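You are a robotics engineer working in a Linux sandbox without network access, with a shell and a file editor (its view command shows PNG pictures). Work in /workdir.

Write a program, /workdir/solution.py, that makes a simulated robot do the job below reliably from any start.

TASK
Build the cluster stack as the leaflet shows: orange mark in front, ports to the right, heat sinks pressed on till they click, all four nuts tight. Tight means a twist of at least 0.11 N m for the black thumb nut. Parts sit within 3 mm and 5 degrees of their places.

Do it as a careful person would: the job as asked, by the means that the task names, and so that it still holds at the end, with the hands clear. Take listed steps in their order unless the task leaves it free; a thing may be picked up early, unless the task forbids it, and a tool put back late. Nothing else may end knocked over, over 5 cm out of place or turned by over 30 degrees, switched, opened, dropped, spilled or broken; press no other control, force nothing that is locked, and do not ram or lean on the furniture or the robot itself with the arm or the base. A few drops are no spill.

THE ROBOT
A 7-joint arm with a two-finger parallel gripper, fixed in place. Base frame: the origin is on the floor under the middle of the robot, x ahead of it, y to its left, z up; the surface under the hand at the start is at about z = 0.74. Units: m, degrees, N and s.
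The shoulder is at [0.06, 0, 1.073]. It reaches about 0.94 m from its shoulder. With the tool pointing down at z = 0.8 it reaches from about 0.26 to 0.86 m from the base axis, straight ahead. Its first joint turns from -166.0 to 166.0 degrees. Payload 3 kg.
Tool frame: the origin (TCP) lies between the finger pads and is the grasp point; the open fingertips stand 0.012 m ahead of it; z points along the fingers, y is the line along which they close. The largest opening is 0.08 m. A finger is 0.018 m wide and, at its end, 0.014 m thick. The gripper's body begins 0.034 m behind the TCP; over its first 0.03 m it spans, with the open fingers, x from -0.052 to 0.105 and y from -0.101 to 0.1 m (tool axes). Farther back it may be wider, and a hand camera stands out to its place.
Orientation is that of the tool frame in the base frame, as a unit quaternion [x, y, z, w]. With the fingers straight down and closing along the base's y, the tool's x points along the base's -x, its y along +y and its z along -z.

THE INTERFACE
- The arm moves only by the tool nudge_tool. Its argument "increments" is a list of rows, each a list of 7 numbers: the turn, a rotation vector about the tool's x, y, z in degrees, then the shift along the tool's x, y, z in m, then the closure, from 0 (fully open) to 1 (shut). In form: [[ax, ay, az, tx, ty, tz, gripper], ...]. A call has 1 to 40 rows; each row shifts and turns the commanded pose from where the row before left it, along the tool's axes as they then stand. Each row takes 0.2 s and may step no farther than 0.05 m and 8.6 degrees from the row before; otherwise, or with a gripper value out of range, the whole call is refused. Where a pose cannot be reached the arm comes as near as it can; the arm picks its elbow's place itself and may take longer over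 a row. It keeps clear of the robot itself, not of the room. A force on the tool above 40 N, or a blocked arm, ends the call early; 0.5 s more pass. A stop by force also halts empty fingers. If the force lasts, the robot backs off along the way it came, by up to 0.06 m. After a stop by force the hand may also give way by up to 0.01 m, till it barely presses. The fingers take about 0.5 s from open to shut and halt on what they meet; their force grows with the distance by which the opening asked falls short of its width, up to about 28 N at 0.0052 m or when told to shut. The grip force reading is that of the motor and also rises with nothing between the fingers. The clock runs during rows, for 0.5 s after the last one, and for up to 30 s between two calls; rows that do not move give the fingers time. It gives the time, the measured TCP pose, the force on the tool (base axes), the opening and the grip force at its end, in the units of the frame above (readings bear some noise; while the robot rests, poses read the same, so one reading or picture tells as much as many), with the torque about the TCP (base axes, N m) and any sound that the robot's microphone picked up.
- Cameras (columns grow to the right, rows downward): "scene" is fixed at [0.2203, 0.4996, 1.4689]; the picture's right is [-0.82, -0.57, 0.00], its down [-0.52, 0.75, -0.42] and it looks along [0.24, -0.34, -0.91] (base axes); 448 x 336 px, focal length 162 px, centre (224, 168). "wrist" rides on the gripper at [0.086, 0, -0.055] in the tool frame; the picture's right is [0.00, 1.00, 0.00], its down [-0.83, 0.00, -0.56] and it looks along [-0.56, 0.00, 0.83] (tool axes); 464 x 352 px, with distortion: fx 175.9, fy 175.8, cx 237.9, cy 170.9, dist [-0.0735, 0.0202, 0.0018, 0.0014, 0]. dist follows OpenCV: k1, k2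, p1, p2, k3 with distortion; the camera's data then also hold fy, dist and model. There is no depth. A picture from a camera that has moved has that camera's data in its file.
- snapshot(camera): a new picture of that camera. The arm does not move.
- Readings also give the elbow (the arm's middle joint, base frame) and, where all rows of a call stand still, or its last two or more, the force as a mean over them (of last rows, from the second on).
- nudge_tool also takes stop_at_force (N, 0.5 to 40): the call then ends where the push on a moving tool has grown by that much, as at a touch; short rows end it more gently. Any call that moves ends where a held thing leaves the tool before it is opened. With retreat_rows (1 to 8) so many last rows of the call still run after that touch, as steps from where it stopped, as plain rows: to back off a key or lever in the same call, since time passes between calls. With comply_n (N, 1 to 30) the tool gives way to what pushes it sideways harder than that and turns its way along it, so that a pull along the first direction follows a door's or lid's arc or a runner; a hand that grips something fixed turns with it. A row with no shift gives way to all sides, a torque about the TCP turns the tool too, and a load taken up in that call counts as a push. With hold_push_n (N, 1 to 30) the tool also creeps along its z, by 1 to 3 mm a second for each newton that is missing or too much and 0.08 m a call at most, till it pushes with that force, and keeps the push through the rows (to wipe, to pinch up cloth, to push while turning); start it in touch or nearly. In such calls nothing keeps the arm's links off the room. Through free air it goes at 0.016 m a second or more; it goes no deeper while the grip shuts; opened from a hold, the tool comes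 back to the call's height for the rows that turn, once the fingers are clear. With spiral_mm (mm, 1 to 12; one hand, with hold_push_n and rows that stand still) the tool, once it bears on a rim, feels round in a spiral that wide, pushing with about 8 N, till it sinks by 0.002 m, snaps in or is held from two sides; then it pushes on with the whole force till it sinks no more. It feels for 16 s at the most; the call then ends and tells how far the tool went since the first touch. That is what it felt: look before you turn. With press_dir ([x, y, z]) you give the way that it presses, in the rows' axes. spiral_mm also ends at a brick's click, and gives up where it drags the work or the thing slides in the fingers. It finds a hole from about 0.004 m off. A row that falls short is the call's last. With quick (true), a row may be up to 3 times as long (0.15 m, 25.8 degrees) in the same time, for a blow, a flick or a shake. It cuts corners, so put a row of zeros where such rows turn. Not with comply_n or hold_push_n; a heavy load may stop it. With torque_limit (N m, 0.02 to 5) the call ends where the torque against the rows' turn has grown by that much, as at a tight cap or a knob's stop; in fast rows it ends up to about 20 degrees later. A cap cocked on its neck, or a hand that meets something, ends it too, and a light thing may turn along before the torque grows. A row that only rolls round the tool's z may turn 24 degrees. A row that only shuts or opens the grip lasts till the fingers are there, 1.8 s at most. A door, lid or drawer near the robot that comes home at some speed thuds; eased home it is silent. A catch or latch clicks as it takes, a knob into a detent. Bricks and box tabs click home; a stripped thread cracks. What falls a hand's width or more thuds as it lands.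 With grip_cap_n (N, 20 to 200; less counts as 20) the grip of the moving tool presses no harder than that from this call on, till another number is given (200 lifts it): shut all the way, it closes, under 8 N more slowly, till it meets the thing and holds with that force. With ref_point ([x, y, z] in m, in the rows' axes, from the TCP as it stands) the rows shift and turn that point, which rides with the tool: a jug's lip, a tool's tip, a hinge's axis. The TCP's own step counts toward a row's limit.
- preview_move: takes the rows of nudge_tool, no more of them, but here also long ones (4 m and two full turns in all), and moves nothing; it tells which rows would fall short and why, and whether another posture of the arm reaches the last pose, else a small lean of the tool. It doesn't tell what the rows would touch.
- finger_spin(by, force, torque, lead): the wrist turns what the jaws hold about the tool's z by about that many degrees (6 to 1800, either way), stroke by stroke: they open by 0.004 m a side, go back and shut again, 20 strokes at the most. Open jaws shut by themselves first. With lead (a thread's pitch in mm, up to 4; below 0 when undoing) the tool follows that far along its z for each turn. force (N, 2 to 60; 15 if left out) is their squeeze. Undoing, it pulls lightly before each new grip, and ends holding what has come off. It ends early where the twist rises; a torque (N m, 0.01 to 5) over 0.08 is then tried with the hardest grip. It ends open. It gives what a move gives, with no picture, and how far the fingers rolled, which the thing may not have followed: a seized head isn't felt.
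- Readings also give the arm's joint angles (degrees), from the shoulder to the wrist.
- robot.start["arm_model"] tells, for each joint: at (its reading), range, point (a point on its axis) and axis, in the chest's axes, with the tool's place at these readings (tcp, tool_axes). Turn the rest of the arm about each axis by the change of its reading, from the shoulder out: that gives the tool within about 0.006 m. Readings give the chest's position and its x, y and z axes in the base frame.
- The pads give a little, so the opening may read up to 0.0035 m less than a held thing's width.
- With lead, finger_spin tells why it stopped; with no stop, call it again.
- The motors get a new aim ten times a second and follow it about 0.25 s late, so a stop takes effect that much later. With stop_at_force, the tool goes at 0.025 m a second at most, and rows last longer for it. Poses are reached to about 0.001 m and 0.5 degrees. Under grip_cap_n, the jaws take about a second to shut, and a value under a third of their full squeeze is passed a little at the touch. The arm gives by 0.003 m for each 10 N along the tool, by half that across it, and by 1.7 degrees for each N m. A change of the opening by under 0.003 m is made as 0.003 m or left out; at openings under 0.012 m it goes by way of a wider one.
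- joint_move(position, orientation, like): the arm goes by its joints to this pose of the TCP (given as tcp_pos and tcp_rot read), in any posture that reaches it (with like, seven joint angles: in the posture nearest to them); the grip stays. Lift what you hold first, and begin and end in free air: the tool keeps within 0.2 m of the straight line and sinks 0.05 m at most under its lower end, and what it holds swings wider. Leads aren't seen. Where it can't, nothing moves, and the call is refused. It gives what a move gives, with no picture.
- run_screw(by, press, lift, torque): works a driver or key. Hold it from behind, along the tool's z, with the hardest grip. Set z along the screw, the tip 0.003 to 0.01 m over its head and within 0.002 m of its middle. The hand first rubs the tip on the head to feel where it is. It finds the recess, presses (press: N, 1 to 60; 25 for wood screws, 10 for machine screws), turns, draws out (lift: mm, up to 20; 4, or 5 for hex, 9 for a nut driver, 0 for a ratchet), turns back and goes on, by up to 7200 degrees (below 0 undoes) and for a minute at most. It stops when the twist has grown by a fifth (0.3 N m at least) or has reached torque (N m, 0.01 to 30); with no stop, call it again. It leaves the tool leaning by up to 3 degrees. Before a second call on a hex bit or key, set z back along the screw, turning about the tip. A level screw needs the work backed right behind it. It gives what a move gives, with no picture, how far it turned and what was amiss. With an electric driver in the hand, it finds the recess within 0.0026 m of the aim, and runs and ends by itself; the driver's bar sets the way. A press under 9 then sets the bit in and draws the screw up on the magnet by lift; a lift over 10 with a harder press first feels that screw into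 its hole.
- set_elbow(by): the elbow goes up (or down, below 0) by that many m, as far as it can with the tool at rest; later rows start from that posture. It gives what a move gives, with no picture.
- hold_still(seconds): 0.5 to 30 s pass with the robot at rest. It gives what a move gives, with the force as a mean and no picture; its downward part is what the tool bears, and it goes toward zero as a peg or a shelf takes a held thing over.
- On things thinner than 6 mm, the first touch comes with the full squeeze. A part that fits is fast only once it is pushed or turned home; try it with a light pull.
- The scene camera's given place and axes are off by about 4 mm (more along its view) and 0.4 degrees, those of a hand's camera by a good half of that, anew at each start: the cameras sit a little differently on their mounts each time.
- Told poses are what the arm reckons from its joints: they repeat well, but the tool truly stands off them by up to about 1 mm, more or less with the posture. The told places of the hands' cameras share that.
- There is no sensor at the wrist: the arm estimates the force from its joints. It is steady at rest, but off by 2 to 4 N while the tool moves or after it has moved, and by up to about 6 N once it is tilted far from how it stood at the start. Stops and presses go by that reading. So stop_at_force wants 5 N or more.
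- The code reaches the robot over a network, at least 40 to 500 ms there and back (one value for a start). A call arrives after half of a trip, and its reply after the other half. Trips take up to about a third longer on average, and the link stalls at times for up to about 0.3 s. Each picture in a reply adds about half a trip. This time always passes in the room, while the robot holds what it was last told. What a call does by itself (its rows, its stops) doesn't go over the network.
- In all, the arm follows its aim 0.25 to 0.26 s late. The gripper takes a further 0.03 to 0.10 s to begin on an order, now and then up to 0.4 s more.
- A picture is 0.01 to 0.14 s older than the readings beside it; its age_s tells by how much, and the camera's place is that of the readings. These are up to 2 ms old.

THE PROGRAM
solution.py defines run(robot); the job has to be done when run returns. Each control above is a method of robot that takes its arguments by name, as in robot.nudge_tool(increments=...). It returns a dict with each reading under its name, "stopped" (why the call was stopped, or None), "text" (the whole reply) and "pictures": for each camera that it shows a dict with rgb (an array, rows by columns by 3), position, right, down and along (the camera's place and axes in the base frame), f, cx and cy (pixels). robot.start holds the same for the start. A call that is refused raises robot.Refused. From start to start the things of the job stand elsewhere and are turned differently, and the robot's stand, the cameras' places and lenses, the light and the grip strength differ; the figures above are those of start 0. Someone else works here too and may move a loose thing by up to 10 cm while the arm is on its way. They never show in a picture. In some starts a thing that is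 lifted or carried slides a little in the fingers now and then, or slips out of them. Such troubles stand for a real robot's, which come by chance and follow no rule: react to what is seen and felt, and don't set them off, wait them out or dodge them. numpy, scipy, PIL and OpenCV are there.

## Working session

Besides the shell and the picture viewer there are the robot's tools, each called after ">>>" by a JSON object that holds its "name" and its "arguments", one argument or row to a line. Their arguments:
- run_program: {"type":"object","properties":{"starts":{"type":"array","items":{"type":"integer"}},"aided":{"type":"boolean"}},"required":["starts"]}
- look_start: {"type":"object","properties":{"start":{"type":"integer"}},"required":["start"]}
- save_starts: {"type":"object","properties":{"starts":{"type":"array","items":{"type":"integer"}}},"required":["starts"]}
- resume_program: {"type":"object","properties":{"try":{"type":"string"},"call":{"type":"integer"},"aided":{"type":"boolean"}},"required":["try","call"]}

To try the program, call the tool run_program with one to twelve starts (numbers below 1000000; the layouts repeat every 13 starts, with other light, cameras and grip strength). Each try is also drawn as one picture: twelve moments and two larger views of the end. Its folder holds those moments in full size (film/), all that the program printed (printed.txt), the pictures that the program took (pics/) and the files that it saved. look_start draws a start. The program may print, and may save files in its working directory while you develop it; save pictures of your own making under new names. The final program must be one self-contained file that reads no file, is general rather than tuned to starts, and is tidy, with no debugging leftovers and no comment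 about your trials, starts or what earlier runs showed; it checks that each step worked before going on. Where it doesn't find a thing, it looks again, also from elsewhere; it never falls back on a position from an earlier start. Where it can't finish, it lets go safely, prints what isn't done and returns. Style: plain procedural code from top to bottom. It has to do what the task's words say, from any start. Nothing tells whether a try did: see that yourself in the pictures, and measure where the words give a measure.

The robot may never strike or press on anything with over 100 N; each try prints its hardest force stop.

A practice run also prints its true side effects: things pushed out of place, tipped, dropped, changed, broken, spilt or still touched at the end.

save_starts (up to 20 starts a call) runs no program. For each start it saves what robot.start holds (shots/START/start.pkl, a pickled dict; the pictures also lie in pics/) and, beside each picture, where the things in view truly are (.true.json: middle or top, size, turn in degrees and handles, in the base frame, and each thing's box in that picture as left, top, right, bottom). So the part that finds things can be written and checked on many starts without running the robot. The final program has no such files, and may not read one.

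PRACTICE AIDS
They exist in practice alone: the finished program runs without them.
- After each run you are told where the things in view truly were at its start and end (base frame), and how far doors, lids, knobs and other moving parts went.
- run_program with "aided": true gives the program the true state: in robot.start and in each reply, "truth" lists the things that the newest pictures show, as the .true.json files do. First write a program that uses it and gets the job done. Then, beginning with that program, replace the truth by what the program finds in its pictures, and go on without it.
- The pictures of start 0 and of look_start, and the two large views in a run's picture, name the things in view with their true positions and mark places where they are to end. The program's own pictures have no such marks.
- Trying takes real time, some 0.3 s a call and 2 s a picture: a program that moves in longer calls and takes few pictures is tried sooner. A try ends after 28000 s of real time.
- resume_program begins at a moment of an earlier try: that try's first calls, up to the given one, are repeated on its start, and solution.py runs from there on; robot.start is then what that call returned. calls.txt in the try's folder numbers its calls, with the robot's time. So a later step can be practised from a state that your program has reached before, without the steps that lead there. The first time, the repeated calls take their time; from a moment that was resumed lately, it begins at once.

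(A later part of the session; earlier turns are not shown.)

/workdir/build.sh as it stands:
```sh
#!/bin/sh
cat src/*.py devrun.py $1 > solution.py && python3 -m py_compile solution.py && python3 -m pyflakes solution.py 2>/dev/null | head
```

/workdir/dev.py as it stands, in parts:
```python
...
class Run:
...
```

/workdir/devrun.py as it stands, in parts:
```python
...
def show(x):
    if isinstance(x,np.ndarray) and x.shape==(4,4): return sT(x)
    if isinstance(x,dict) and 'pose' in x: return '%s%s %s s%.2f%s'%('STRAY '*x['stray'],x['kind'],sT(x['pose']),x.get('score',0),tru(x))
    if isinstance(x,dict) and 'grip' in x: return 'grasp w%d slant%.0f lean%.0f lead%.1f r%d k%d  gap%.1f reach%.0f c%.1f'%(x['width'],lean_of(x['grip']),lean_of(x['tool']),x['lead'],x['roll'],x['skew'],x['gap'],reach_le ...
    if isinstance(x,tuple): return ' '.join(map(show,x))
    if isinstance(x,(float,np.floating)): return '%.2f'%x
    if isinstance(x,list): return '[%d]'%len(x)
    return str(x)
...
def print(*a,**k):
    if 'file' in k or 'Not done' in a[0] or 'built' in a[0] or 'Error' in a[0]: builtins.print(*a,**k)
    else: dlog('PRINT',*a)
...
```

```bash
cd /workdir && python3 mkres.py 035:224:615:12:13 035:224:560:12:13 035:230:641:11:13 035:226:486:12:13 035:225:552:12:13 && sh build.sh body_res.py
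```

```text
035:224:615:12:13 8 0.9039022611232678 [-1.29  0.24  1.37 -0.03  0.15 -0.07] (np.float64(937.0842129519781), np.float64(-32.29196835507915), np.float64(840.1164300221207))
035:224:560:12:13 8 0.9039022611232678 [-1.29  0.24  1.37 -0.03  0.15 -0.07] (np.float64(727.3669416614742), np.float64(13.640810854759707), np.float64(854.653230965982))
035:230:641:11:13 8 0.9240605941373206 [ 1.7  -0.73  1.4   0.12  0.15 -0.27] (np.float64(436.79623683941406), np.float64(510.42515258031824), np.float64(861.7003237317351))
035:226:486:12:13 7 0.9349162603349588 [-1.8  -2.1   0.69  0.18  0.1  -0.15] (np.float64(667.0730582334837), np.float64(280.32805401862595), np.float64(856.7619700977609))
035:225:552:12:13 8 0.921875 [ 3.95 -0.21 -0.73  0.07 -0.08 -0.37] (np.float64(661.9745717612136), np.float64(102.80426334598292), np.float64(858.9406794961261))
```

>>> {"name": "resume_program", "arguments": {
  "try": "035_start224",
  "call": 615
}}

```text
start 224: the program ran to its end; ended at 1049 s after 62 calls; force stops 0; side effects: none; picture: runs/036_start224/film.png
truly, at the start (base frame, m): cluster base middle [0.726, 0.013, 0.781], turned 78.0 degrees; green node board middle [0.882, -0.201, 0.757], turned -74.0 degrees; white spacer middle [0.621, 0.233, 0.751], turned 29.0 degrees; white spacer middle [0.576, 0.048, 0.751], turned 153.0 degrees; white spacer middle [0.652, 0.255, 0.751], turned -105.0 degrees; white spacer middle [0.652, -0.096, 0.751], turned 60.0 degrees; blue node board middle [0.741, -0.166, 0.749], turned -113.0 degrees; white spacer middle [0.864, 0.216, 0.751], turned 139.0 degrees; white spacer middle [0.62, -0.11, 0.751], turned -155.0 degrees; white spacer middle [0.841, 0.183, 0.751], turned -75.0 degrees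; white spacer middle [0.665, 0.15, 0.751], turned 107.0 degrees; vented cover middle [0.894, -0.045, 0.758], turned -79.0 degrees; clip-on heat sink middle [0.796, -0.113, 0.747], turned -120.0 degrees; clip-on heat sink middle [0.852, -0.249, 0.747], turned 103.0 degrees; black thumb nut middle [0.636, -0.033, 0.745], turned -93.0 degrees; black thumb nut middle [0.704, -0.134, 0.745], turned -15.0 degrees
truly, at the end (base frame, m): cluster base middle [0.726, 0.013, 0.781], turned 78.0 degrees; green node board middle [0.726, 0.014, 0.771], turned 78.0 degrees; white spacer middle [0.697, -0.021, 0.774], turned 68.0 degrees; blue node board middle [0.727, 0.014, 0.794], turned 78.0 degrees; white spacer middle [0.756, 0.047, 0.798], turned -83.0 degrees; white spacer middle [0.741, -0.029, 0.774], turned -98.0 degrees; white spacer middle [0.739, -0.03, 0.798], turned -47.0 degrees; white spacer middle [0.756, 0.046, 0.774], turned 85.0 degrees; vented cover middle [0.94, -0.032, 0.742], turned -77.0 degrees; clip-on heat sink middle [0.727, 0.005, 0.771], turned -102.0 degrees; clip-on heat sink middle [0.727, 0.005, 0.795], turned 78.0 degrees; board rest middle [0.894, -0.045, 0.748], turned -78.0 degrees; cluster leaflet middle [1.094, 0.09, 0.873], turned -94.0 degrees
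truly, parts that move: kitchen scale tare button slides from 0 (shut) to 2 (open) mm: -0 at the start, -0 to -0 on the way, -0 at the end
    if not keep_trying(kind,14,install,kind,seat): return [kind]
           ~~~~~~~~~~~^^^^^^^^^^^^^^^^^^^^^^^^^^^
  File "solution.py", line 2015, in keep_trying
    step(*arguments)
    ~~~~^^^^^^^^^^^^
  File "solution.py", line 2110, in g
    try: r=f(*a,**k)
           ~^^^^^^^^
  File "solution.py", line 1976, in install
    fetch(kind, seat)
    ~~~~~^^^^^^^^^^^^
  File "solution.py", line 1734, in fetch
    grasp = grasp or plan_grasp(thing, seat, shallow=True)
                     ~~~~~~~~~~^^^^^^^^^^^^^^^^^^^^^^^^^^^
TypeError: <lambda>() got an unexpected keyword argument 'shallow'
```

>>> {"name": "resume_program", "arguments": {
  "try": "035_start230",
  "call": 641
}}

```text
start 230: the program ran to its end; ended at 1366 s after 211 calls; force stops 0; side effects: none; picture: runs/037_start230/film.png
truly, at the start (base frame, m): cluster base middle [0.438, 0.512, 0.781], turned -115.0 degrees; green node board middle [0.6, 0.327, 0.754], turned 79.0 degrees; white spacer middle [0.354, 0.576, 0.751], turned -13.0 degrees; white spacer middle [0.282, 0.704, 0.751], turned -72.0 degrees; white spacer middle [0.636, 0.604, 0.751], turned 157.0 degrees; blue node board middle [0.446, 0.712, 0.765], turned -48.0 degrees; white spacer middle [0.222, 0.647, 0.751], turned 75.0 degrees; white spacer middle [0.559, 0.507, 0.751], turned 159.0 degrees; white spacer middle [0.25, 0.732, 0.751], turned 89.0 degrees; vented cover middle [0.533, 0.617, 0.758], turned -48.0 degrees; clip-on heat sink middle [0.543, 0.43, 0.747], turned -56.0 degrees; clip-on heat sink middle [0.637, 0.413, 0.747], turned -177.0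 degrees; black thumb nut middle [0.457, 0.361, 0.745], turned -28.0 degrees; black thumb nut middle [0.494, 0.381, 0.745], turned -57.0 degrees; black thumb nut middle [0.465, 0.314, 0.745], turned -27.0 degrees; black thumb nut middle [0.581, 0.279, 0.746], turned -67.0 degrees
truly, at the end (base frame, m): cluster base middle [0.438, 0.512, 0.781], turned -115.0 degrees; green node board middle [0.438, 0.511, 0.771], turned -115.0 degrees; white spacer middle [0.402, 0.486, 0.774], turned -46.0 degrees; blue node board middle [0.438, 0.511, 0.794], turned -115.0 degrees; white spacer middle [0.402, 0.486, 0.798], turned -109.0 degrees; white spacer middle [0.434, 0.557, 0.798], turned 126.0 degrees; white spacer middle [0.434, 0.557, 0.774], turned -156.0 degrees; vented cover middle [0.438, 0.512, 0.811], turned -114.0 degrees; clip-on heat sink middle [0.44, 0.52, 0.795], turned -115.0 degrees; black thumb nut middle [0.457, 0.361, 0.745], turned -28.0 degrees; black thumb nut middle [0.494, 0.381, 0.745], turned -57.0 degrees; black thumb nut middle [0.465, 0.314, 0.745], turned -27.0 degrees; black thumb nut middle [0.581, 0.278, 0.745], turned -67.0 degrees; board rest middle [0.533, 0.617, 0.748], turned -48.0 degrees; cluster leaflet middle [0.735, 0.735, 0.873], turned -37.0 degrees
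The stack is built and its nuts are tight.
```

```bash
cd /workdir && sed -i 's/plan_grasp=lambda \*a:(_pg if .gets_shut_in. in DEV\[.tag.\] else _pg2)(\*a)/plan_grasp=lambda *a,**k:(_pg if "gets_shut_in" in DEV["tag"] else _pg2)(*a,**k)/' devrun.py; grep -c 'lambda \*a,\*\*k' devrun.py; cut -c1-220 runs/036_start224/log.txt | head -30; echo; cut -c1-200 runs/037_start230/log.txt | head -70; python3 - <<'EOF'
from dev import *
r=Run(36,224); n=len(r.V); print(n); r.show(range(n-8,n),4,1)
EOF
```

```text
1
   9  956  fit_stack -> v3 n3 [-0.   0.3  0.1] y-0.1 t0.0 0.80
   9  956  survey v4 330
  39  998    fit_stack -> v15 n4 [-0.1 -0.1  0. ] y0.2 t0.0 0.76
  39  998  survey -> lea(990,88|0.9) cov(935,-33|1.8) res(895,-43|0.7) nut(652,-214|1.9) nut(745,-229|1.9) nut(635,-33|1.6) nut(704,-134|1.5)
  39  998  install v19 cover [ 0.   0.  69.2] real 648
  45 1014    locate -> cover [935.3 -32.4 748.4] y104.2 t17.2 s1.98
  45 1014    plan_grasp -> None
  45 1014    drag v22 cover [935.3 -32.4 748.4] y104.2 t17.2 s1.98
  46 1014        preview every row is in reach
  46 1014      plan_drag -> [-44.   0.   0.] [923.  -43.4 776.2] lean 30
  62 1049      fit_stack -> v25 n3 [-0.1 -0.1 -0.1] y0.3 t0.0 0.86
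  62 1049    locate -> cover [940.  -32.  739.9] y103.1 t0.2 s1.99
  62 1049    plan_grasp -> None
  62 1049    drag v26 cover [940.  -32.  739.9] y103.1 t0.2 s1.99
  62 1049      plan_drag -> None
Traceback (most recent call last):
  File "solution.py", line 2143, in run
    try: _run(Spy(robot))
         ~~~~^^^^^^^^^^^^
  File "solution.py", line 2062, in run
    undone = build()
  File "solution.py", line 2155, in build
    if not keep_trying(kind,14,install,kind,seat): return [kind]
           ~~~~~~~~~~~^^^^^^^^^^^^^^^^^^^^^^^^^^^
  File "solution.py", line 2015, in keep_trying
    step(*arguments)
    ~~~~^^^^^^^^^^^^
  File "solution.py", line 2110, in g
    try: r=f(*a,**k)
           ~^^^^^^^^

   8 1044  fit_stack -> v3 n3 [ 0.   0.1 -0. ] y-0.0 t0.0 0.75
   8 1044  survey v4 330
  38 1086    fit_stack -> v6 n4 [-0.1 -0.3 -0.1] y0.2 t0.0 0.85
  38 1086  survey -> lea(680,652|0.8) tra(173,858|0.6) cov(342,654|2.0) res(532,621|0.9) nut(493,381|1.8) nut(580,278|1.8) nut(464,314|1.6) nut(456,361|1.6)
  38 1086  install v19 spacer [ 39.  -22.   47.2] real 720
  38 1086    search v19 spacer
  38 1086      survey v19 330
  68 1134        fit_stack -> v21 n4 [-0.1 -0.4 -0.2] y0.0 t0.0 0.86
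  68 1134      survey -> lea(680,652|0.8) tra(173,858|0.6) res(532,621|0.9) cov(343,654|2.0) nut(493,381|1.9) nut(581,278|1.8) nut(464,314|1.7) nut(456,361|1.6)
  68 1134      detect_strays -> v19-33 STRAY spacer [359.3 581.2 745.7] y82.5 t90.0 s1.78
  68 1134    search -> lea(680,652|0.8) tra(173,858|0.6) res(532,621|0.9) cov(343,654|2.0) nut(493,381|1.9) nut(581,278|1.8) nut(464,314|1.7) nut(456,361|1.6) spa(359,581|1.8)
  75 1152      fit_stack -> v36 n3 [-0.1 -0.4 -0. ] y-0.1 t0.0 0.78
  75 1152      detect_strays -> v34-36 STRAY spacer [359.4 580.8 746. ] y82.2 t90.0 s1.77
  75 1152    locate -> STRAY spacer [359.4 580.8 746. ] y82.2 t90.0 s1.77
  76 1152      preview every row is in reach
  76 1152    plan_grasp -> grasp w12 slant60 lean30 lead7.5 r0 k0  gap7.3 reach15 c15.2
  90 1169      grip v42 moved 0.00 sup 0.00 [14.   0.  18.8] lean 60.0
  90 1169    put_aside v43 
  91 1169      preview every row is in reach
  93 1173      grip v43 moved 0.00 sup 0.00 [14.   0.  18.8] lean 60.0
 102 1189      detect_strays -> v44-46 STRAY spacer [236.6 591.  746. ] y31.3 t90.0 s1.66
 102 1189    locate -> STRAY spacer [236.6 591.  746. ] y31.3 t90.0 s1.66
 103 1189      preview every row is in reach
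 103 1189    plan_grasp -> grasp w12 slant65 lean25 lead7.5 r0 k0  gap15.0 reach221 c7.9
 115 1206      grip v51 moved 0.00 sup 0.00 [-15.1   0.   17.2] lean 65.0
 115 1206    put_aside v52 
 116 1206      preview every row is in reach
 117 1206      ! nudge_tool stopped in row 7: the held thing left the tool; the commanded pose is    F [1.7, -0.8, 1.4] w 0.0 at [234.7 600.1 789.2]  q7 42.2 Tz -0.04 0.0
 117 1208      MISHAP it slipped out of the fingers v52
 117 1208  PRINT spacer: it slipped out of the fingers
 117 1208  recover v52 
 119 1211  install v52 spacer [ 39.  -22.   47.2] real 814
 125 1221    fit_stack -> v54 n3 [-0.4  0.1 -0. ] y0.0 t0.0 0.76
 125 1221    fit_seated -> v54 spacer None 0.48
 125 1221    find_astray v55 STRAY spacer [248.4 616.6 781. ] y-25.0 t92.2 s2.00
 131 1232      detect_strays -> v55-57 STRAY spacer [228.7 588.4 745.7] y40.0 t90.0 s1.75
 131 1232    find_astray -> STRAY spacer [228.7 588.4 745.7] y40.0 t90.0 s1.75
 131 1232    MISHAP it is not on its seat v58
 131 1232  PRINT spacer: it is not on its seat
 131 1232  recover v58 
 132 1235  install v58 spacer [ 39.  -22.   47.2] real 829
 138 1245      detect_strays -> v58-60 STRAY spacer [228.6 587.9 746. ] y40.4 t90.0 s1.69
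 138 1245    locate -> STRAY spacer [228.6 587.9 746. ] y40.4 t90.0 s1.69
 139 1245      preview every row is in reach
 139 1245    plan_grasp -> grasp w12 slant65 lean25 lead7.5 r0 k0  gap15.0 reach232 c7.8
 147 1259      grip v63 moved 0.00 sup 0.00 [-14.7   0.   17.4] lean 65.0
 147 1259    put_aside v64 
 148 1259      preview every row is in reach
 150 1266      grip v64 moved 0.00 sup 0.00 [-14.7   0.   17.4] lean 65.0
 160 1284    locate -> spacer [205.9 654.3 739.9] y0.0 t0.0 s1.78
 160 1284    plan_grasp -> grasp w12 slant0 lean0 lead7.5 r0 k0  gap15.0 reach126 c0.0
 168 1296      grip v70 moved 0.12 sup 0.85 [-0.1  0.  24.6] lean 0.0
 170 1300        fit_stack -> v71 n1 [-1.3  0.3  0. ] y0.2 t0.0 0.63
 172 1301      line_up -> v73
 182 1319    fit_stack -> v75 n3 [-0.3 -0.3  0.1] y0.6 t0.0 0.85
 182 1319    fit_seated -> v75 spacer [-0.  -0.2 -0.4] y0.0 t0.0 0.92
 182 1319  install v76 cover [ 0.   0.  69.2] real 894
 188 1330      fit_stack -> v78 n3 [-0.  -0.4  0.2] y-0.0 t0.0 0.84
 188 1330    locate -> cover [342.6 653.8 740.6] y-150.2 t0.2 s1.96
 188 1330    plan_grasp -> grasp w58 slant0 lean0 lead6.5 r0 k0  gap15.0 reach82 c0.9
 197 1344      grip v81 moved 0.84 sup 1.00 [-0.   0.1 12.7] lean 0.1
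 199 1346        fit_stack -> v82 n1 [-0.   0.2 -0. ] y-0.1 t0.0 0.93
 201 1348      line_up -> v84
 210 1365    fit_stack -> v86 n3 [-0.1  0.3  0. ] y0.0 t0.0 0.84
 210 1365    fit_seated -> v86 cover [0.3 0.  0. ] y0.4 t0.4 0.89
 211 1366  end real 942 cpu 22 mem 196
26
```

View /workdir/v/a.png

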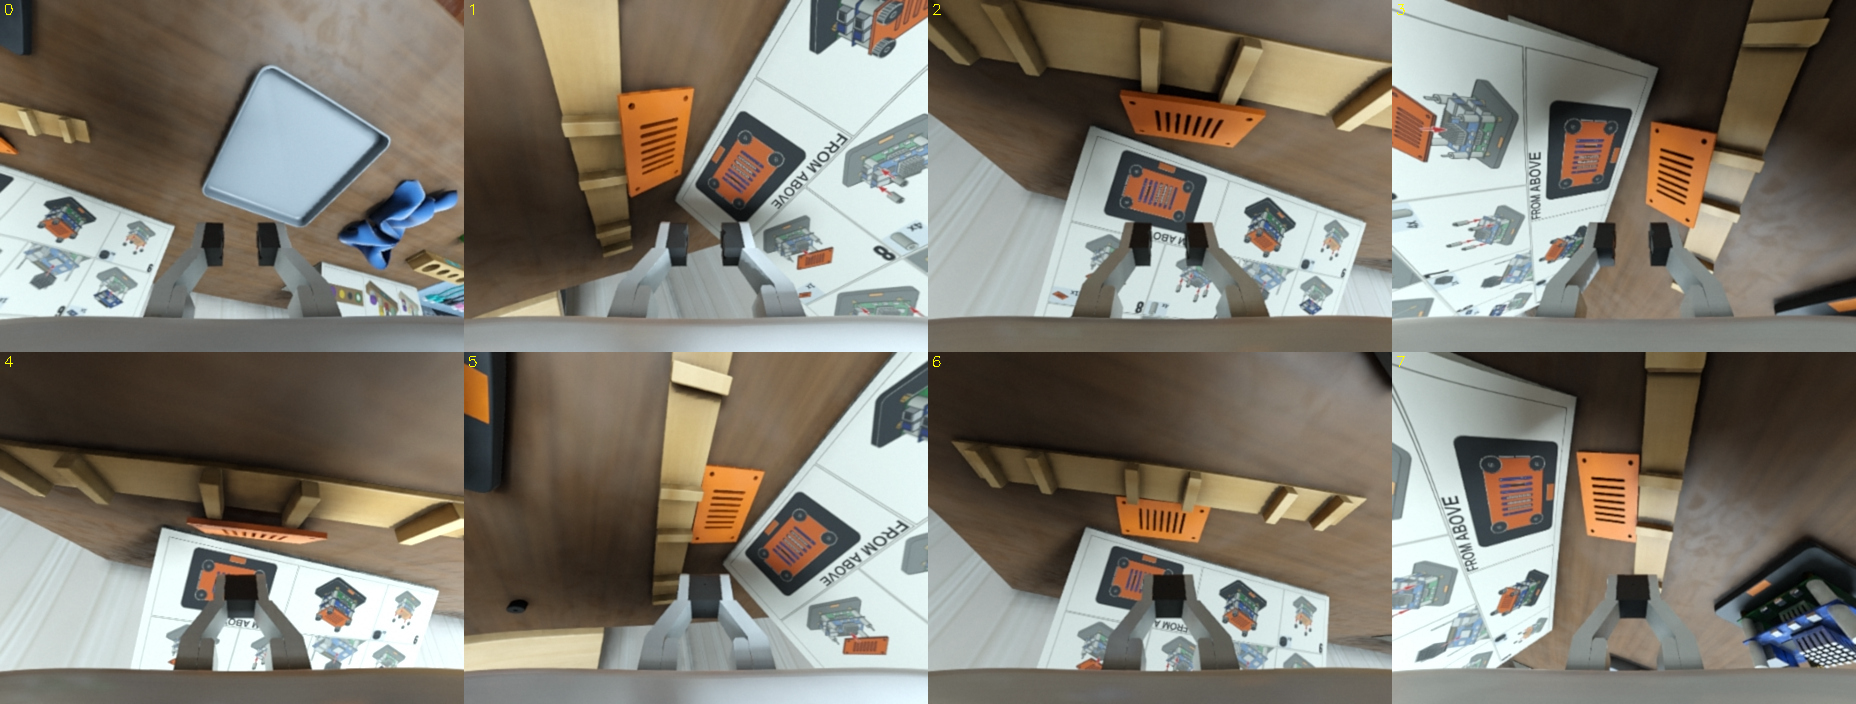

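```bash
cd /workdir && ls && wc -l src/*.py && cat build.sh
```

```text
__pycache__
ba.py
ba2.pkl
basedata.pk
basedata.py
baset.py
baset2.py
body.py
body10.py
body14.py
body_res.py
build.sh
c224.py
c224b.py
cov.py
dev.py
devrun.py
ed.py
ed1.py
explib.py
far.py
final_032.py
final_034.py
final_035.py
fix1.py
fix2.py
fix3.py
fix4.py
fix5.py
flat.py
held.py
heldp.py
heldt.py
hov.py
inject.py
joint.py
lg.sh
lib10.py
lib15.py
maps.py
miss.py
mkmaps.py
mkres.py
mont.py
moved.py
nut3.py
nutcases.pk
nutt.py
nutt2.py
o.py
o1.txt
o2.py
o2.txt
pics
pics.py
pl.py
plantest.py
q.py
reft.py
runs
s207.pk
s224.pk
sd.pk
sd.py
sd2.py
sd3.py
sd4.py
seat2.npy
seat2.py
seat3.py
seatcases.pk
seatcases2.pk
seatt.py
shots
solution.py
src
src_v1
src_v2
src_v3
src_v4
start0
stray.py
sub.py
t1.py
t2.py
t207.py
t207b.py
t207c.py
t207d.py
t208.py
t210.py
t210b.py
t210c.py
v
vis0.py
   280 src/a_core.py
   130 src/b_models.py
   133 src/c_motion.py
   171 src/d_room.py
   210 src/e_find.py
   234 src/e_stray.py
   213 src/f_plan.py
   261 src/g_map.py
   432 src/h_job.py
  2064 total
#!/bin/sh
cat src/*.py devrun.py $1 > solution.py && python3 -m py_compile solution.py && python3 -m pyflakes solution.py 2>/dev/null | head
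```

```bash
cd /workdir && cat src/h_job.py
```

```text
# ---------------------------------------------------------------- picking up and laying down

def hover(tool, opening, within):
    """Stands ready 30 mm short of a pose. Returns the picture from there."""
    ready = tool @ pose((0, 0, -30))
    set_fingers(opening)
    go(ready)
    return settle(ready, within)


def close_in(tool):
    way = tool[:3, 2] * ((tool[:3, 3] - S["tool"][:3, 3]) @ tool[:3, 2])
    need(push(way, 2.5, 2.5) <= 2.5, "something is in the way of the fingers")


def withdraw(distance=30):
    move(S["aim"] @ pose((0, 0, -distance)), step=6)


def let_go():
    opening, S["astray"] = min(80, S["held"]["width"] + 6.5), give_up_hold()
    set_fingers(opening)
    withdraw()


def shut_on(grasp):
    """A plate's edges are first only tried, so that a miss does not tip it over."""
    for opening in (grasp["width"] - 5, 0) if grasp["width"] > 50 else [0]:
        set_fingers(opening)
        if abs(S["opening"] + 1 - grasp["width"]) > 3:
            set_fingers(grasp["opening"])
            raise Mishap("the fingers did not close on it")


def take(thing, grasp):
    kind, tool = thing["kind"], grasp["tool"]
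    S["misses"].append(tool)
    view = hover(tool, grasp["opening"], 0.6)
    blockers = blockers_of(everything(but=thing))
    if not thing["stray"] and in_sight(view, [middle_of(thing) + 12 * UP], blockers)[0]:
        T, support = fit_edges([view], MODELS[kind], thing["pose"], [2, 2, 0, 0, 0, 2 * (kind in FLAT)], blockers)
        need(support > 0.65 and norm(T[:3, 3] - thing["pose"][:3, 3]) < 2.5, "it has been moved")
    close_in(tool)
    look()
    off = (inv(S["tool"]) @ tool)[:3, 3]
    shut_on(grasp)
    forget([thing])
    S["misses"] = []
    S["held"] = {"kind": kind, "grip": shifted(grasp["grip"], off * (1, 0, 1)), "width": grasp["width"], "seen": False}
    need(move(shifted(S["aim"], 30 * UP), step=5), "it does not come up")
    track_grip([look()])


def put_aside(avoid=np.zeros((0, 3))):
    """Lays the held part down on the desk; a spot where it stops too early is given up for another."""
    for _ in range(3):
        go(shifted(plan_set_down(avoid), 25 * UP))
        track_grip([look()])
        shape = hull_of([held_thing(S["tool"])])
        if push(-min(shape[:, 2].min() - S["table"] + 0.5, over_table(S["tool"], S["opening"] + 9)) * UP, 2, 6) <= 6:
            break
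        avoid = np.vstack([avoid, shape])
        move(shifted(S["aim"], 25 * UP), step=5)
    let_go()
    thing, S["astray"] = S["astray"], None
    if tilt_of(thing["pose"]) < (50 if thing["kind"] != "spacer" else 22):
        thing = new_thing(thing["kind"], pose([*thing["pose"][:2, 3], S["table"]], yaw_of(thing["pose"])))
    S["loose"].append(thing)


def drag(thing):
    """Shifts a part into the open with the shut fingertips. Returns False if there is no room for that."""
    plan = plan_drag(thing)
    if plan is None:
        return False
    way, tool, low = plan
    hover(tool, 0, 1)
    for depth in (38, 15, 15, 15):
        depth = min(depth, over_table(S["tool"], 0) + S["table"] - low)
        touched = depth > 1 and push(depth * tool[:3, 2], 1.5) > 0
        move(shifted(S["aim"], way / 4 - 3 * touched * UP), step=2, stop_at_force=15)
    move(shifted(S["aim"], 25 * UP), step=5)
    thing.update(pose=shifted(thing["pose"], way), stray=True)
    return True


def fetch(kind, seat):
    """Picks up a part of this kind, a stray first. One that the fingers can't get round is dragged into the open.
    One that can't go onto its seat from its grasp is laid down again, nearer and more nearly upright."""
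    for _ in range(6):
        if not loose(kind) and not search(kind):
            S["astray"] = new_thing(kind, S["base"]["pose"] @ seat, stray=True)
            raise Mishap("none is to be seen")
        thing = locate(min(loose(kind), key=lambda thing: 300 * thing["failures"] - 400 * min(thing["score"], 1.6)
                           - 700 * thing["stray"] + norm(middle_of(thing) - S["base"]["pose"][:3, 3])
                           + norm(middle_of(thing) - SHOULDER)))
        grasp = plan_grasp(thing, seat)
        if grasp is None and drag(thing):
            continue
        grasp = grasp or plan_grasp(thing, seat, shallow=True)
        if grasp is None:
            forget(loose("rest"))
            survey(330)
            raise Mishap("the hand can't get at it")
        take(thing, grasp)
        square = not (thing["stray"] or grasp["roll"] or grasp["skew"])
        if (square or S["held"]["seen"]) and placement(kind, S["held"]["grip"], grasp["width"], seat) is not None:
            return
        put_aside(hull_of([thing]))
    raise Mishap("no grasp leads to its seat")


def gets_shut_in(thing, steps):
    """Whether the hand gets at a part now, but hardly once the stack has grown to its step."""
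    if thing["kind"] not in GRIPS or not near_stack(middle_of(thing), 170):
        return False
    built, S["stack"] = S["stack"], steps[:max(k for k, (kind, _) in enumerate(steps) if kind == thing["kind"])]
    later, S["stack"] = plan_grasp(thing), built
    return (later is None or later["gap"] < 3.5) and plan_grasp(thing) is not None


def make_room(steps):
    """Lays aside the parts that the growing stack would shut in."""
    while S["astray"]:
        find_astray()
    for _ in range(6):
        thing = next((thing for thing in S["loose"] if gets_shut_in(thing, steps)), None)
        if thing is None:
            return
        thing = locate(thing)
        grasp = plan_grasp(thing)
        need(grasp, "the hand can't get at it")
        take(thing, grasp)
        put_aside(hull_of([thing]))


# ---------------------------------------------------------------- mounting the parts

def line_up(seat, aside):
    """Brings the held part to hang just over its seat or rods. Returns the tool's pose in which to let go."""
    held, final = S["held"], None
    height = seat[2, 3] + 13 if held["kind"] == "sink" else ROD_TIP + 4
    for attempt in range(12):
        final = placement(held["kind"], held["grip"], held["width"], seat, final)
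        need(final is not None, "it lies badly in the hand")
        above = shifted(final, aside + (S["base"]["pose"][2, 3] + height - (final @ held["grip"])[2, 3]) * UP)
        if norm((above - S["tool"])[:3, 3]) > 20 or norm(turn_of(inv(above) @ S["tool"])) > 12:
            go(shifted(above, 8 * UP))
        elif attempt and (correct(above, 0.4, 1 if attempt < 2 else 0.7) or attempt == 11):
            return final
        view = look()
        track_grip([view])
        if attempt == 0:
            T, support = fit_stack([view])
            if support < 0.45 or base_shift(T) > 3.5:
                track_grip(sight_stack())
    raise Mishap("it does not stay still")


def lower_onto(seat):
    """Takes the held part down to where it is let go; a nut goes as far as its thread. Returns False, with the
    part lifted again, where a spacer comes to stand on another."""
    kind = S["held"]["kind"]
    short = 5.5 if kind == "nut" else 2
    for misses, aside in enumerate([(0, 0, 0), (0, 0, 0), *ring(0, 0, 0, 1.2, 5)[[0, 2, 4, 1, 3], :3]]):
        final = line_up(seat, np.array(aside))
        top = S["tool"][2, 3]
        left = push((final[2, 3] - top) * UP, 1.5)
        entered = top - S["tool"][2, 3] > 8
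        if left > short and entered:
            left = push(-left * UP, 1, short)
        if left <= short:
            return True
        height = held_thing(S["tool"])["pose"][2, 3] - (S["base"]["pose"] @ seat)[2, 3]
        if kind in ROUND and not entered:
            feel_grip()
        move(shifted(S["aim"], (top + 6 - S["tool"][2, 3]) * UP), step=4)
        if kind == "spacer" and abs(height - SPACER) < 3.5:
            return False
        if misses in (0, 3):
            track_grip(sight_stack())
    raise Mishap("it does not go on")


def feel_grip():
    """A part that stands on a rod's tip tells how deep it hangs in the fingers."""
    held, view = S["held"], make_view_in_hand(look())
    error = S["base"]["pose"][2, 3] + ROD_TIP - 0.7 - (S["tool"] @ held["grip"])[2, 3]
    if 0.8 < abs(error) < 6:
        felt = FINGERS_DOWN @ inv(S["tool"]) @ shifted(S["tool"] @ held["grip"], error * UP)
        held["grip"] = inv(FINGERS_DOWN) @ fit_edges([view], MODELS[held["kind"]], felt, [3, 0.5, 0.2, 0, 0, 0])[0]


def press(most):
    """Presses harder step by step till it clicks, and eases off again."""
    start, S["heard"] = S["aim"], ""
    for _ in range(24):
        if "snap" in S["heard"] or S["reply"]["ft_force"][2] > most:
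            break
        if not follow([shifted(S["aim"], -1.3 * UP)], rest=2):
            break
    move(shifted(start, -1.5 * UP), step=3)
    return "snap" in S["heard"]


def press_on_top(at, most):
    """Presses a place on the stack with the shut fingertips."""
    points = hull_of(everything())
    tools = [tool_pose(at + 12 * UP, yaw_of(S["base"]["pose"]) + yaw) for yaw in range(0, 360, 30)]
    tool = max(tools, key=lambda T: min(clearance(shifted(T, 3 * UP), 0, points), 3) - wrist_cost(T))
    hover(tool, 0, 0.6)
    push(-34 * UP, 1.5, 6)
    clicked = press(most)
    withdraw()
    return clicked


def greyness(views, place, blockers):
    """How much of a spacer's place is without colour. That also holds in the shade, where its edges fade."""
    points = carry(place, np.vstack([ring(0, 0, z, 4.4, 12)[:, :3] for z in (8, 15, SPACER)]))
    grey = np.concatenate([colours_at(view, points)[in_sight(view, points, blockers), PLAIN] for view in views])
    return grey.sum() / max(len(grey), 20)


def fit_seated(views, kind, seat, blockers):
    """Where a part is as seen from its seat; None if it does not show there."""
    place = S["base"]["pose"] @ seat
    if kind == "spacer":
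        T, support = fit_edges(views, MODELS[kind], place, [1, 1, 1, 0, 0, 0], blockers)
        return inv(place) @ T if support + greyness(views, place, blockers) > 1.37 else None
    free = {"sink": [2, 2, 3, 0, 0, 4], "nut": [0.5, 0.5, 3, 0, 0, 0]}.get(kind, [3] * 6)
    fits = [fit_edges(views, MODELS[kind], shifted(place, rise * UP), free, blockers) for rise in (0, 4, 9)]
    if kind == "sink":
        fits.append(fit_small_part(views, kind, shifted(place, UP), blockers, (2, 2, 1, 0, 0, 6)))
    T, support = max(fits, key=lambda fit: fit[1])
    by_edges, with_colours = (0.7, 0.85) if kind == "nut" else (0.85, 1.05)
    sure = support > by_edges or support + colour_score(views, kind, T, blockers) > with_colours
    return inv(place) @ T if sure else None


def measure_seated(kind, seat):
    """Looks at the stack and at a part that should be on it. A heat sink is measured from its board."""
    built, others = S["stack"], [step for step in S["stack"] if step[1] is not seat]
    try:
        S["stack"] = others + [(kind, seat)]
        views = sight_stack()
        if kind == "sink":
            board, level = [step for step in built if step[0] in BOARDS][-1]
            off = fit_seated(views, board, level, blockers_of(everything()))
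            need(off is not None, "the board is not on its seat")
            seat = level @ pose((*off[:2, 3], 0), yaw_of(off)) @ inv(level) @ seat
        S["stack"] = others
        return fit_seated(views, kind, seat, blockers_of(everything()))
    finally:
        S["stack"] = built


def clip_on(seat, off):
    """Presses a heat sink that lies squarely on its chip till it clicks. Any other is to be picked up again."""
    thing = new_thing("sink", S["base"]["pose"] @ seat @ off, stray=True)
    square = norm(off[:2, 3]) < 1.1 and off[2, 3] < 2.8 and abs(wrap(yaw_of(off), 90)) < 3
    if not (square and press_on_top(carry(thing["pose"], SINK * UP), 33)):
        S["loose"], S["astray"] = S["loose"] + [thing], None
        raise Mishap("it did not click" if square else "it does not lie squarely")


def check_clipped(seat):
    off = measure_seated("sink", seat)
    need(off is not None and norm(off[:3, 3]) < 2, "it is not on its chip")


def spin():
    """Runs the nut between the fingers down. Returns whether it came up tight."""
    for _ in range(3):
        reply = note(S["robot"].finger_spin(by=1800, lead=0.7, torque=0.15, force=15))
        S["aim"], S["closure"] = S["tool"], 1 - S["opening"] / 80
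        if reply["stopped"]:
            break
    withdraw()
    turn = -45 - S["reply"]["joint angles"][6]
    follow([S["aim"] @ pose(yaw=turn * share) for share in np.linspace(0, 1, int(abs(turn) / 15) + 2)])
    return "twist" in str(reply["stopped"])


def tighten(seat):
    """Turns a nut with the hardest grip till the twist shows that it is tight."""
    for _ in range(4):
        off = measure_seated("nut", seat)
        need(off is not None, "a nut is missing")
        at = carry(S["base"]["pose"] @ seat, (off[2, 3] + 15) * UP)
        tool = tool_pose(at, bearing(at) + 50)
        hover(tool, 27, 0.35)
        close_in(tool)
        follow([S["aim"] @ pose(yaw=2 * k) for k in range(1, 4)])
        set_fingers(0)
        need(abs(S["opening"] - 17) < 3, "the fingers did not close on the nut")
        tight = not follow([S["aim"] @ pose(yaw=1.5 * k) for k in range(1, 41)], torque_limit=0.16)
        if tight and off[2, 3] < 1:
            set_fingers(27)
            withdraw()
            return
        spin()
    raise Mishap("a nut does not come up tight")


def turn_to_front():
    """Takes the stack by its cover and turns it on the desk till the orange mark faces the robot."""
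    for _ in range(5):
        sight_stack()
        B, points = S["base"]["pose"], hull_of(S["loose"])
        low = cKDTree(points[points[:, 2] < B[2, 3] + ROD_TIP, :2])
        places = sorted(grid(range(-70, 71, 5), range(-70, 71, 5), [0]), key=norm)
        slide = next((way for way in places if low.query((B[:3, 3] + way)[:2])[0] > 85), None)
        need(slide is not None, "there is no room to turn the stack")
        turn = wrap(bearing(B[:3, 3] + slide) - 90 - yaw_of(B))
        if abs(turn) < 3:
            return
        tools = [B @ pose((0, 0, STANDOFF + 2 * (PCB + SPACER) + 8), yaw) @ FINGERS_DOWN for yaw in (0, 180)]
        tool = min((T for T in tools if reach_left(T) > 3),
                   key=lambda T: abs(tool_angles(T)[0] - bearing(T[:3, 3]) + turn - 45))
        heading = tool_angles(tool)[0] - bearing(tool[:3, 3])
        turn = np.clip(heading + turn, -90, 180) - heading
        hover(tool, 68, 0.6)
        close_in(tool)
        set_fingers(0)
        need(abs(S["opening"] - 57.3) < 3, "the fingers did not close on the cover")
        grip, slid = inv(S["tool"]) @ B, shifted(S["aim"], slide)
        follow(line(S["aim"], slid, 4) + line(slid, nudged(slid, np.array([0, 0, 0, 0, 0, turn])), 4, 4))
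        set_fingers(68)
        S["base"]["pose"] = pose([*(S["tool"] @ grip)[:2, 3], B[2, 3]], yaw_of(S["tool"] @ grip))
        withdraw()
    raise Mishap("the stack does not turn")


def install(kind, seat):
    """One step of the leaflet. A part that has slipped out of the fingers may have landed on its seat."""
    if any(filled is seat for _, filled in S["stack"]):
        return
    while S["astray"] and S["astray"]["kind"] != kind:
        find_astray()
    if not S["astray"]:
        fetch(kind, seat)
        if not lower_onto(seat):
            S["stack"] = S["stack"] + [(kind, seat)]
            put_aside()
            return
        if kind == "nut":
            S["astray"] = give_up_hold()
            spin()
        else:
            let_go()
    off = measure_seated(kind, seat)
    if off is not None and kind in FLAT and (off[2, 3] > 1.5 or tilt_of(off) > 2):
        press_on_top(carry(S["base"]["pose"] @ seat @ off, CHIP if kind in BOARDS else COVER * UP), 10)
        off = measure_seated(kind, seat)
    if off is not None and kind == "sink":
        clip_on(seat, off)
    elif off is None or norm(off[:2, 3]) > 3 or off[2, 3] > (6 if kind == "nut" else 2.5):
        find_astray()
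        raise Mishap("it is not on its seat")
    S["stack"], S["astray"] = S["stack"] + [(kind, seat)], None


def recover():
    """After a mishap: gets the hand empty and clear."""
    if not S["held"] and S["closure"] == 1:
        set_fingers(min(80, max(S["opening"], 12) + 7))
    withdraw()
    if S["held"]:
        move(shifted(S["aim"], 30 * UP), step=6)
        put_aside()


def keep_trying(name, tries, step, *arguments):
    """Does a step, and after a mishap does it again. Returns whether it worked."""
    for attempt in range(tries + 1):
        try:
            if attempt:
                recover()
            if attempt < tries:
                step(*arguments)
                return True
        except (Mishap, S["robot"].Refused, ValueError) as mishap:
            print(f"{name}: {mishap}")
            S["mishaps"] += 1
    return False


def leaflet_steps():
    steps, z = [], STANDOFF
    for board in ("green", "blue"):
        steps += [(board, pose((0, 0, z))), ("sink", pose((*CHIP[:2], z + 2)))]
        steps += [("spacer", pose((x, y, z + PCB))) for x, y in RODS]
        z += PCB + SPACER
    return steps + [("cover", pose((0, 0, z)))] + [("nut", pose((x, y, z + COVER))) for x, y in RODS[[0, 2, 1, 3]]]


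def build():
    """Returns what is left undone."""
    steps = leaflet_steps()
    if not (keep_trying("base", 2, find_base) and keep_trying("survey", 3, survey, 330)):
        return ["the whole stack"]
    for number, (kind, seat) in enumerate(steps):
        if number < 3:
            keep_trying("making room", 3, make_room, steps)
        if not keep_trying(kind, 14, install, kind, seat):
            return [kind for kind, _ in steps[number:]]
        if kind == "sink" and not keep_trying(kind, 3, check_clipped, seat):
            return [kind for kind, _ in steps[number:]]
    undone = [] if keep_trying("turning", 3, turn_to_front) else ["orange mark in front"]
    return undone + ["tight nut" for _, seat in steps[-4:] if not keep_trying("tightening", 3, tighten, seat)]


def stand_clear():
    """What is still held is set down where the hand is. Then the hand rises."""
    if S["held"]:
        push((S["table"] - hull_of([held_thing(S["tool"])])[:, 2].min()) * UP, 2, 6)
        let_go()
    move(shifted(S["aim"], max(0, S["table"] + 220 - S["aim"][2, 3]) * UP))


def run(robot):
    S.update(robot=robot, closure=0.0, heard="", mounts=[], lens_shift=np.eye(4), table=740.0, desk=None,
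             base=None, stack=[], loose=[], held=None, astray=None, misses=[], mishaps=0)
    note(robot.start)
    S["aim"] = S["tool"]
    look()
    undone = build()
    keep_trying("standing clear", 2, stand_clear)
    print("Not done: " + ", ".join(undone) if undone else "The stack is built and its nuts are tight.")
```

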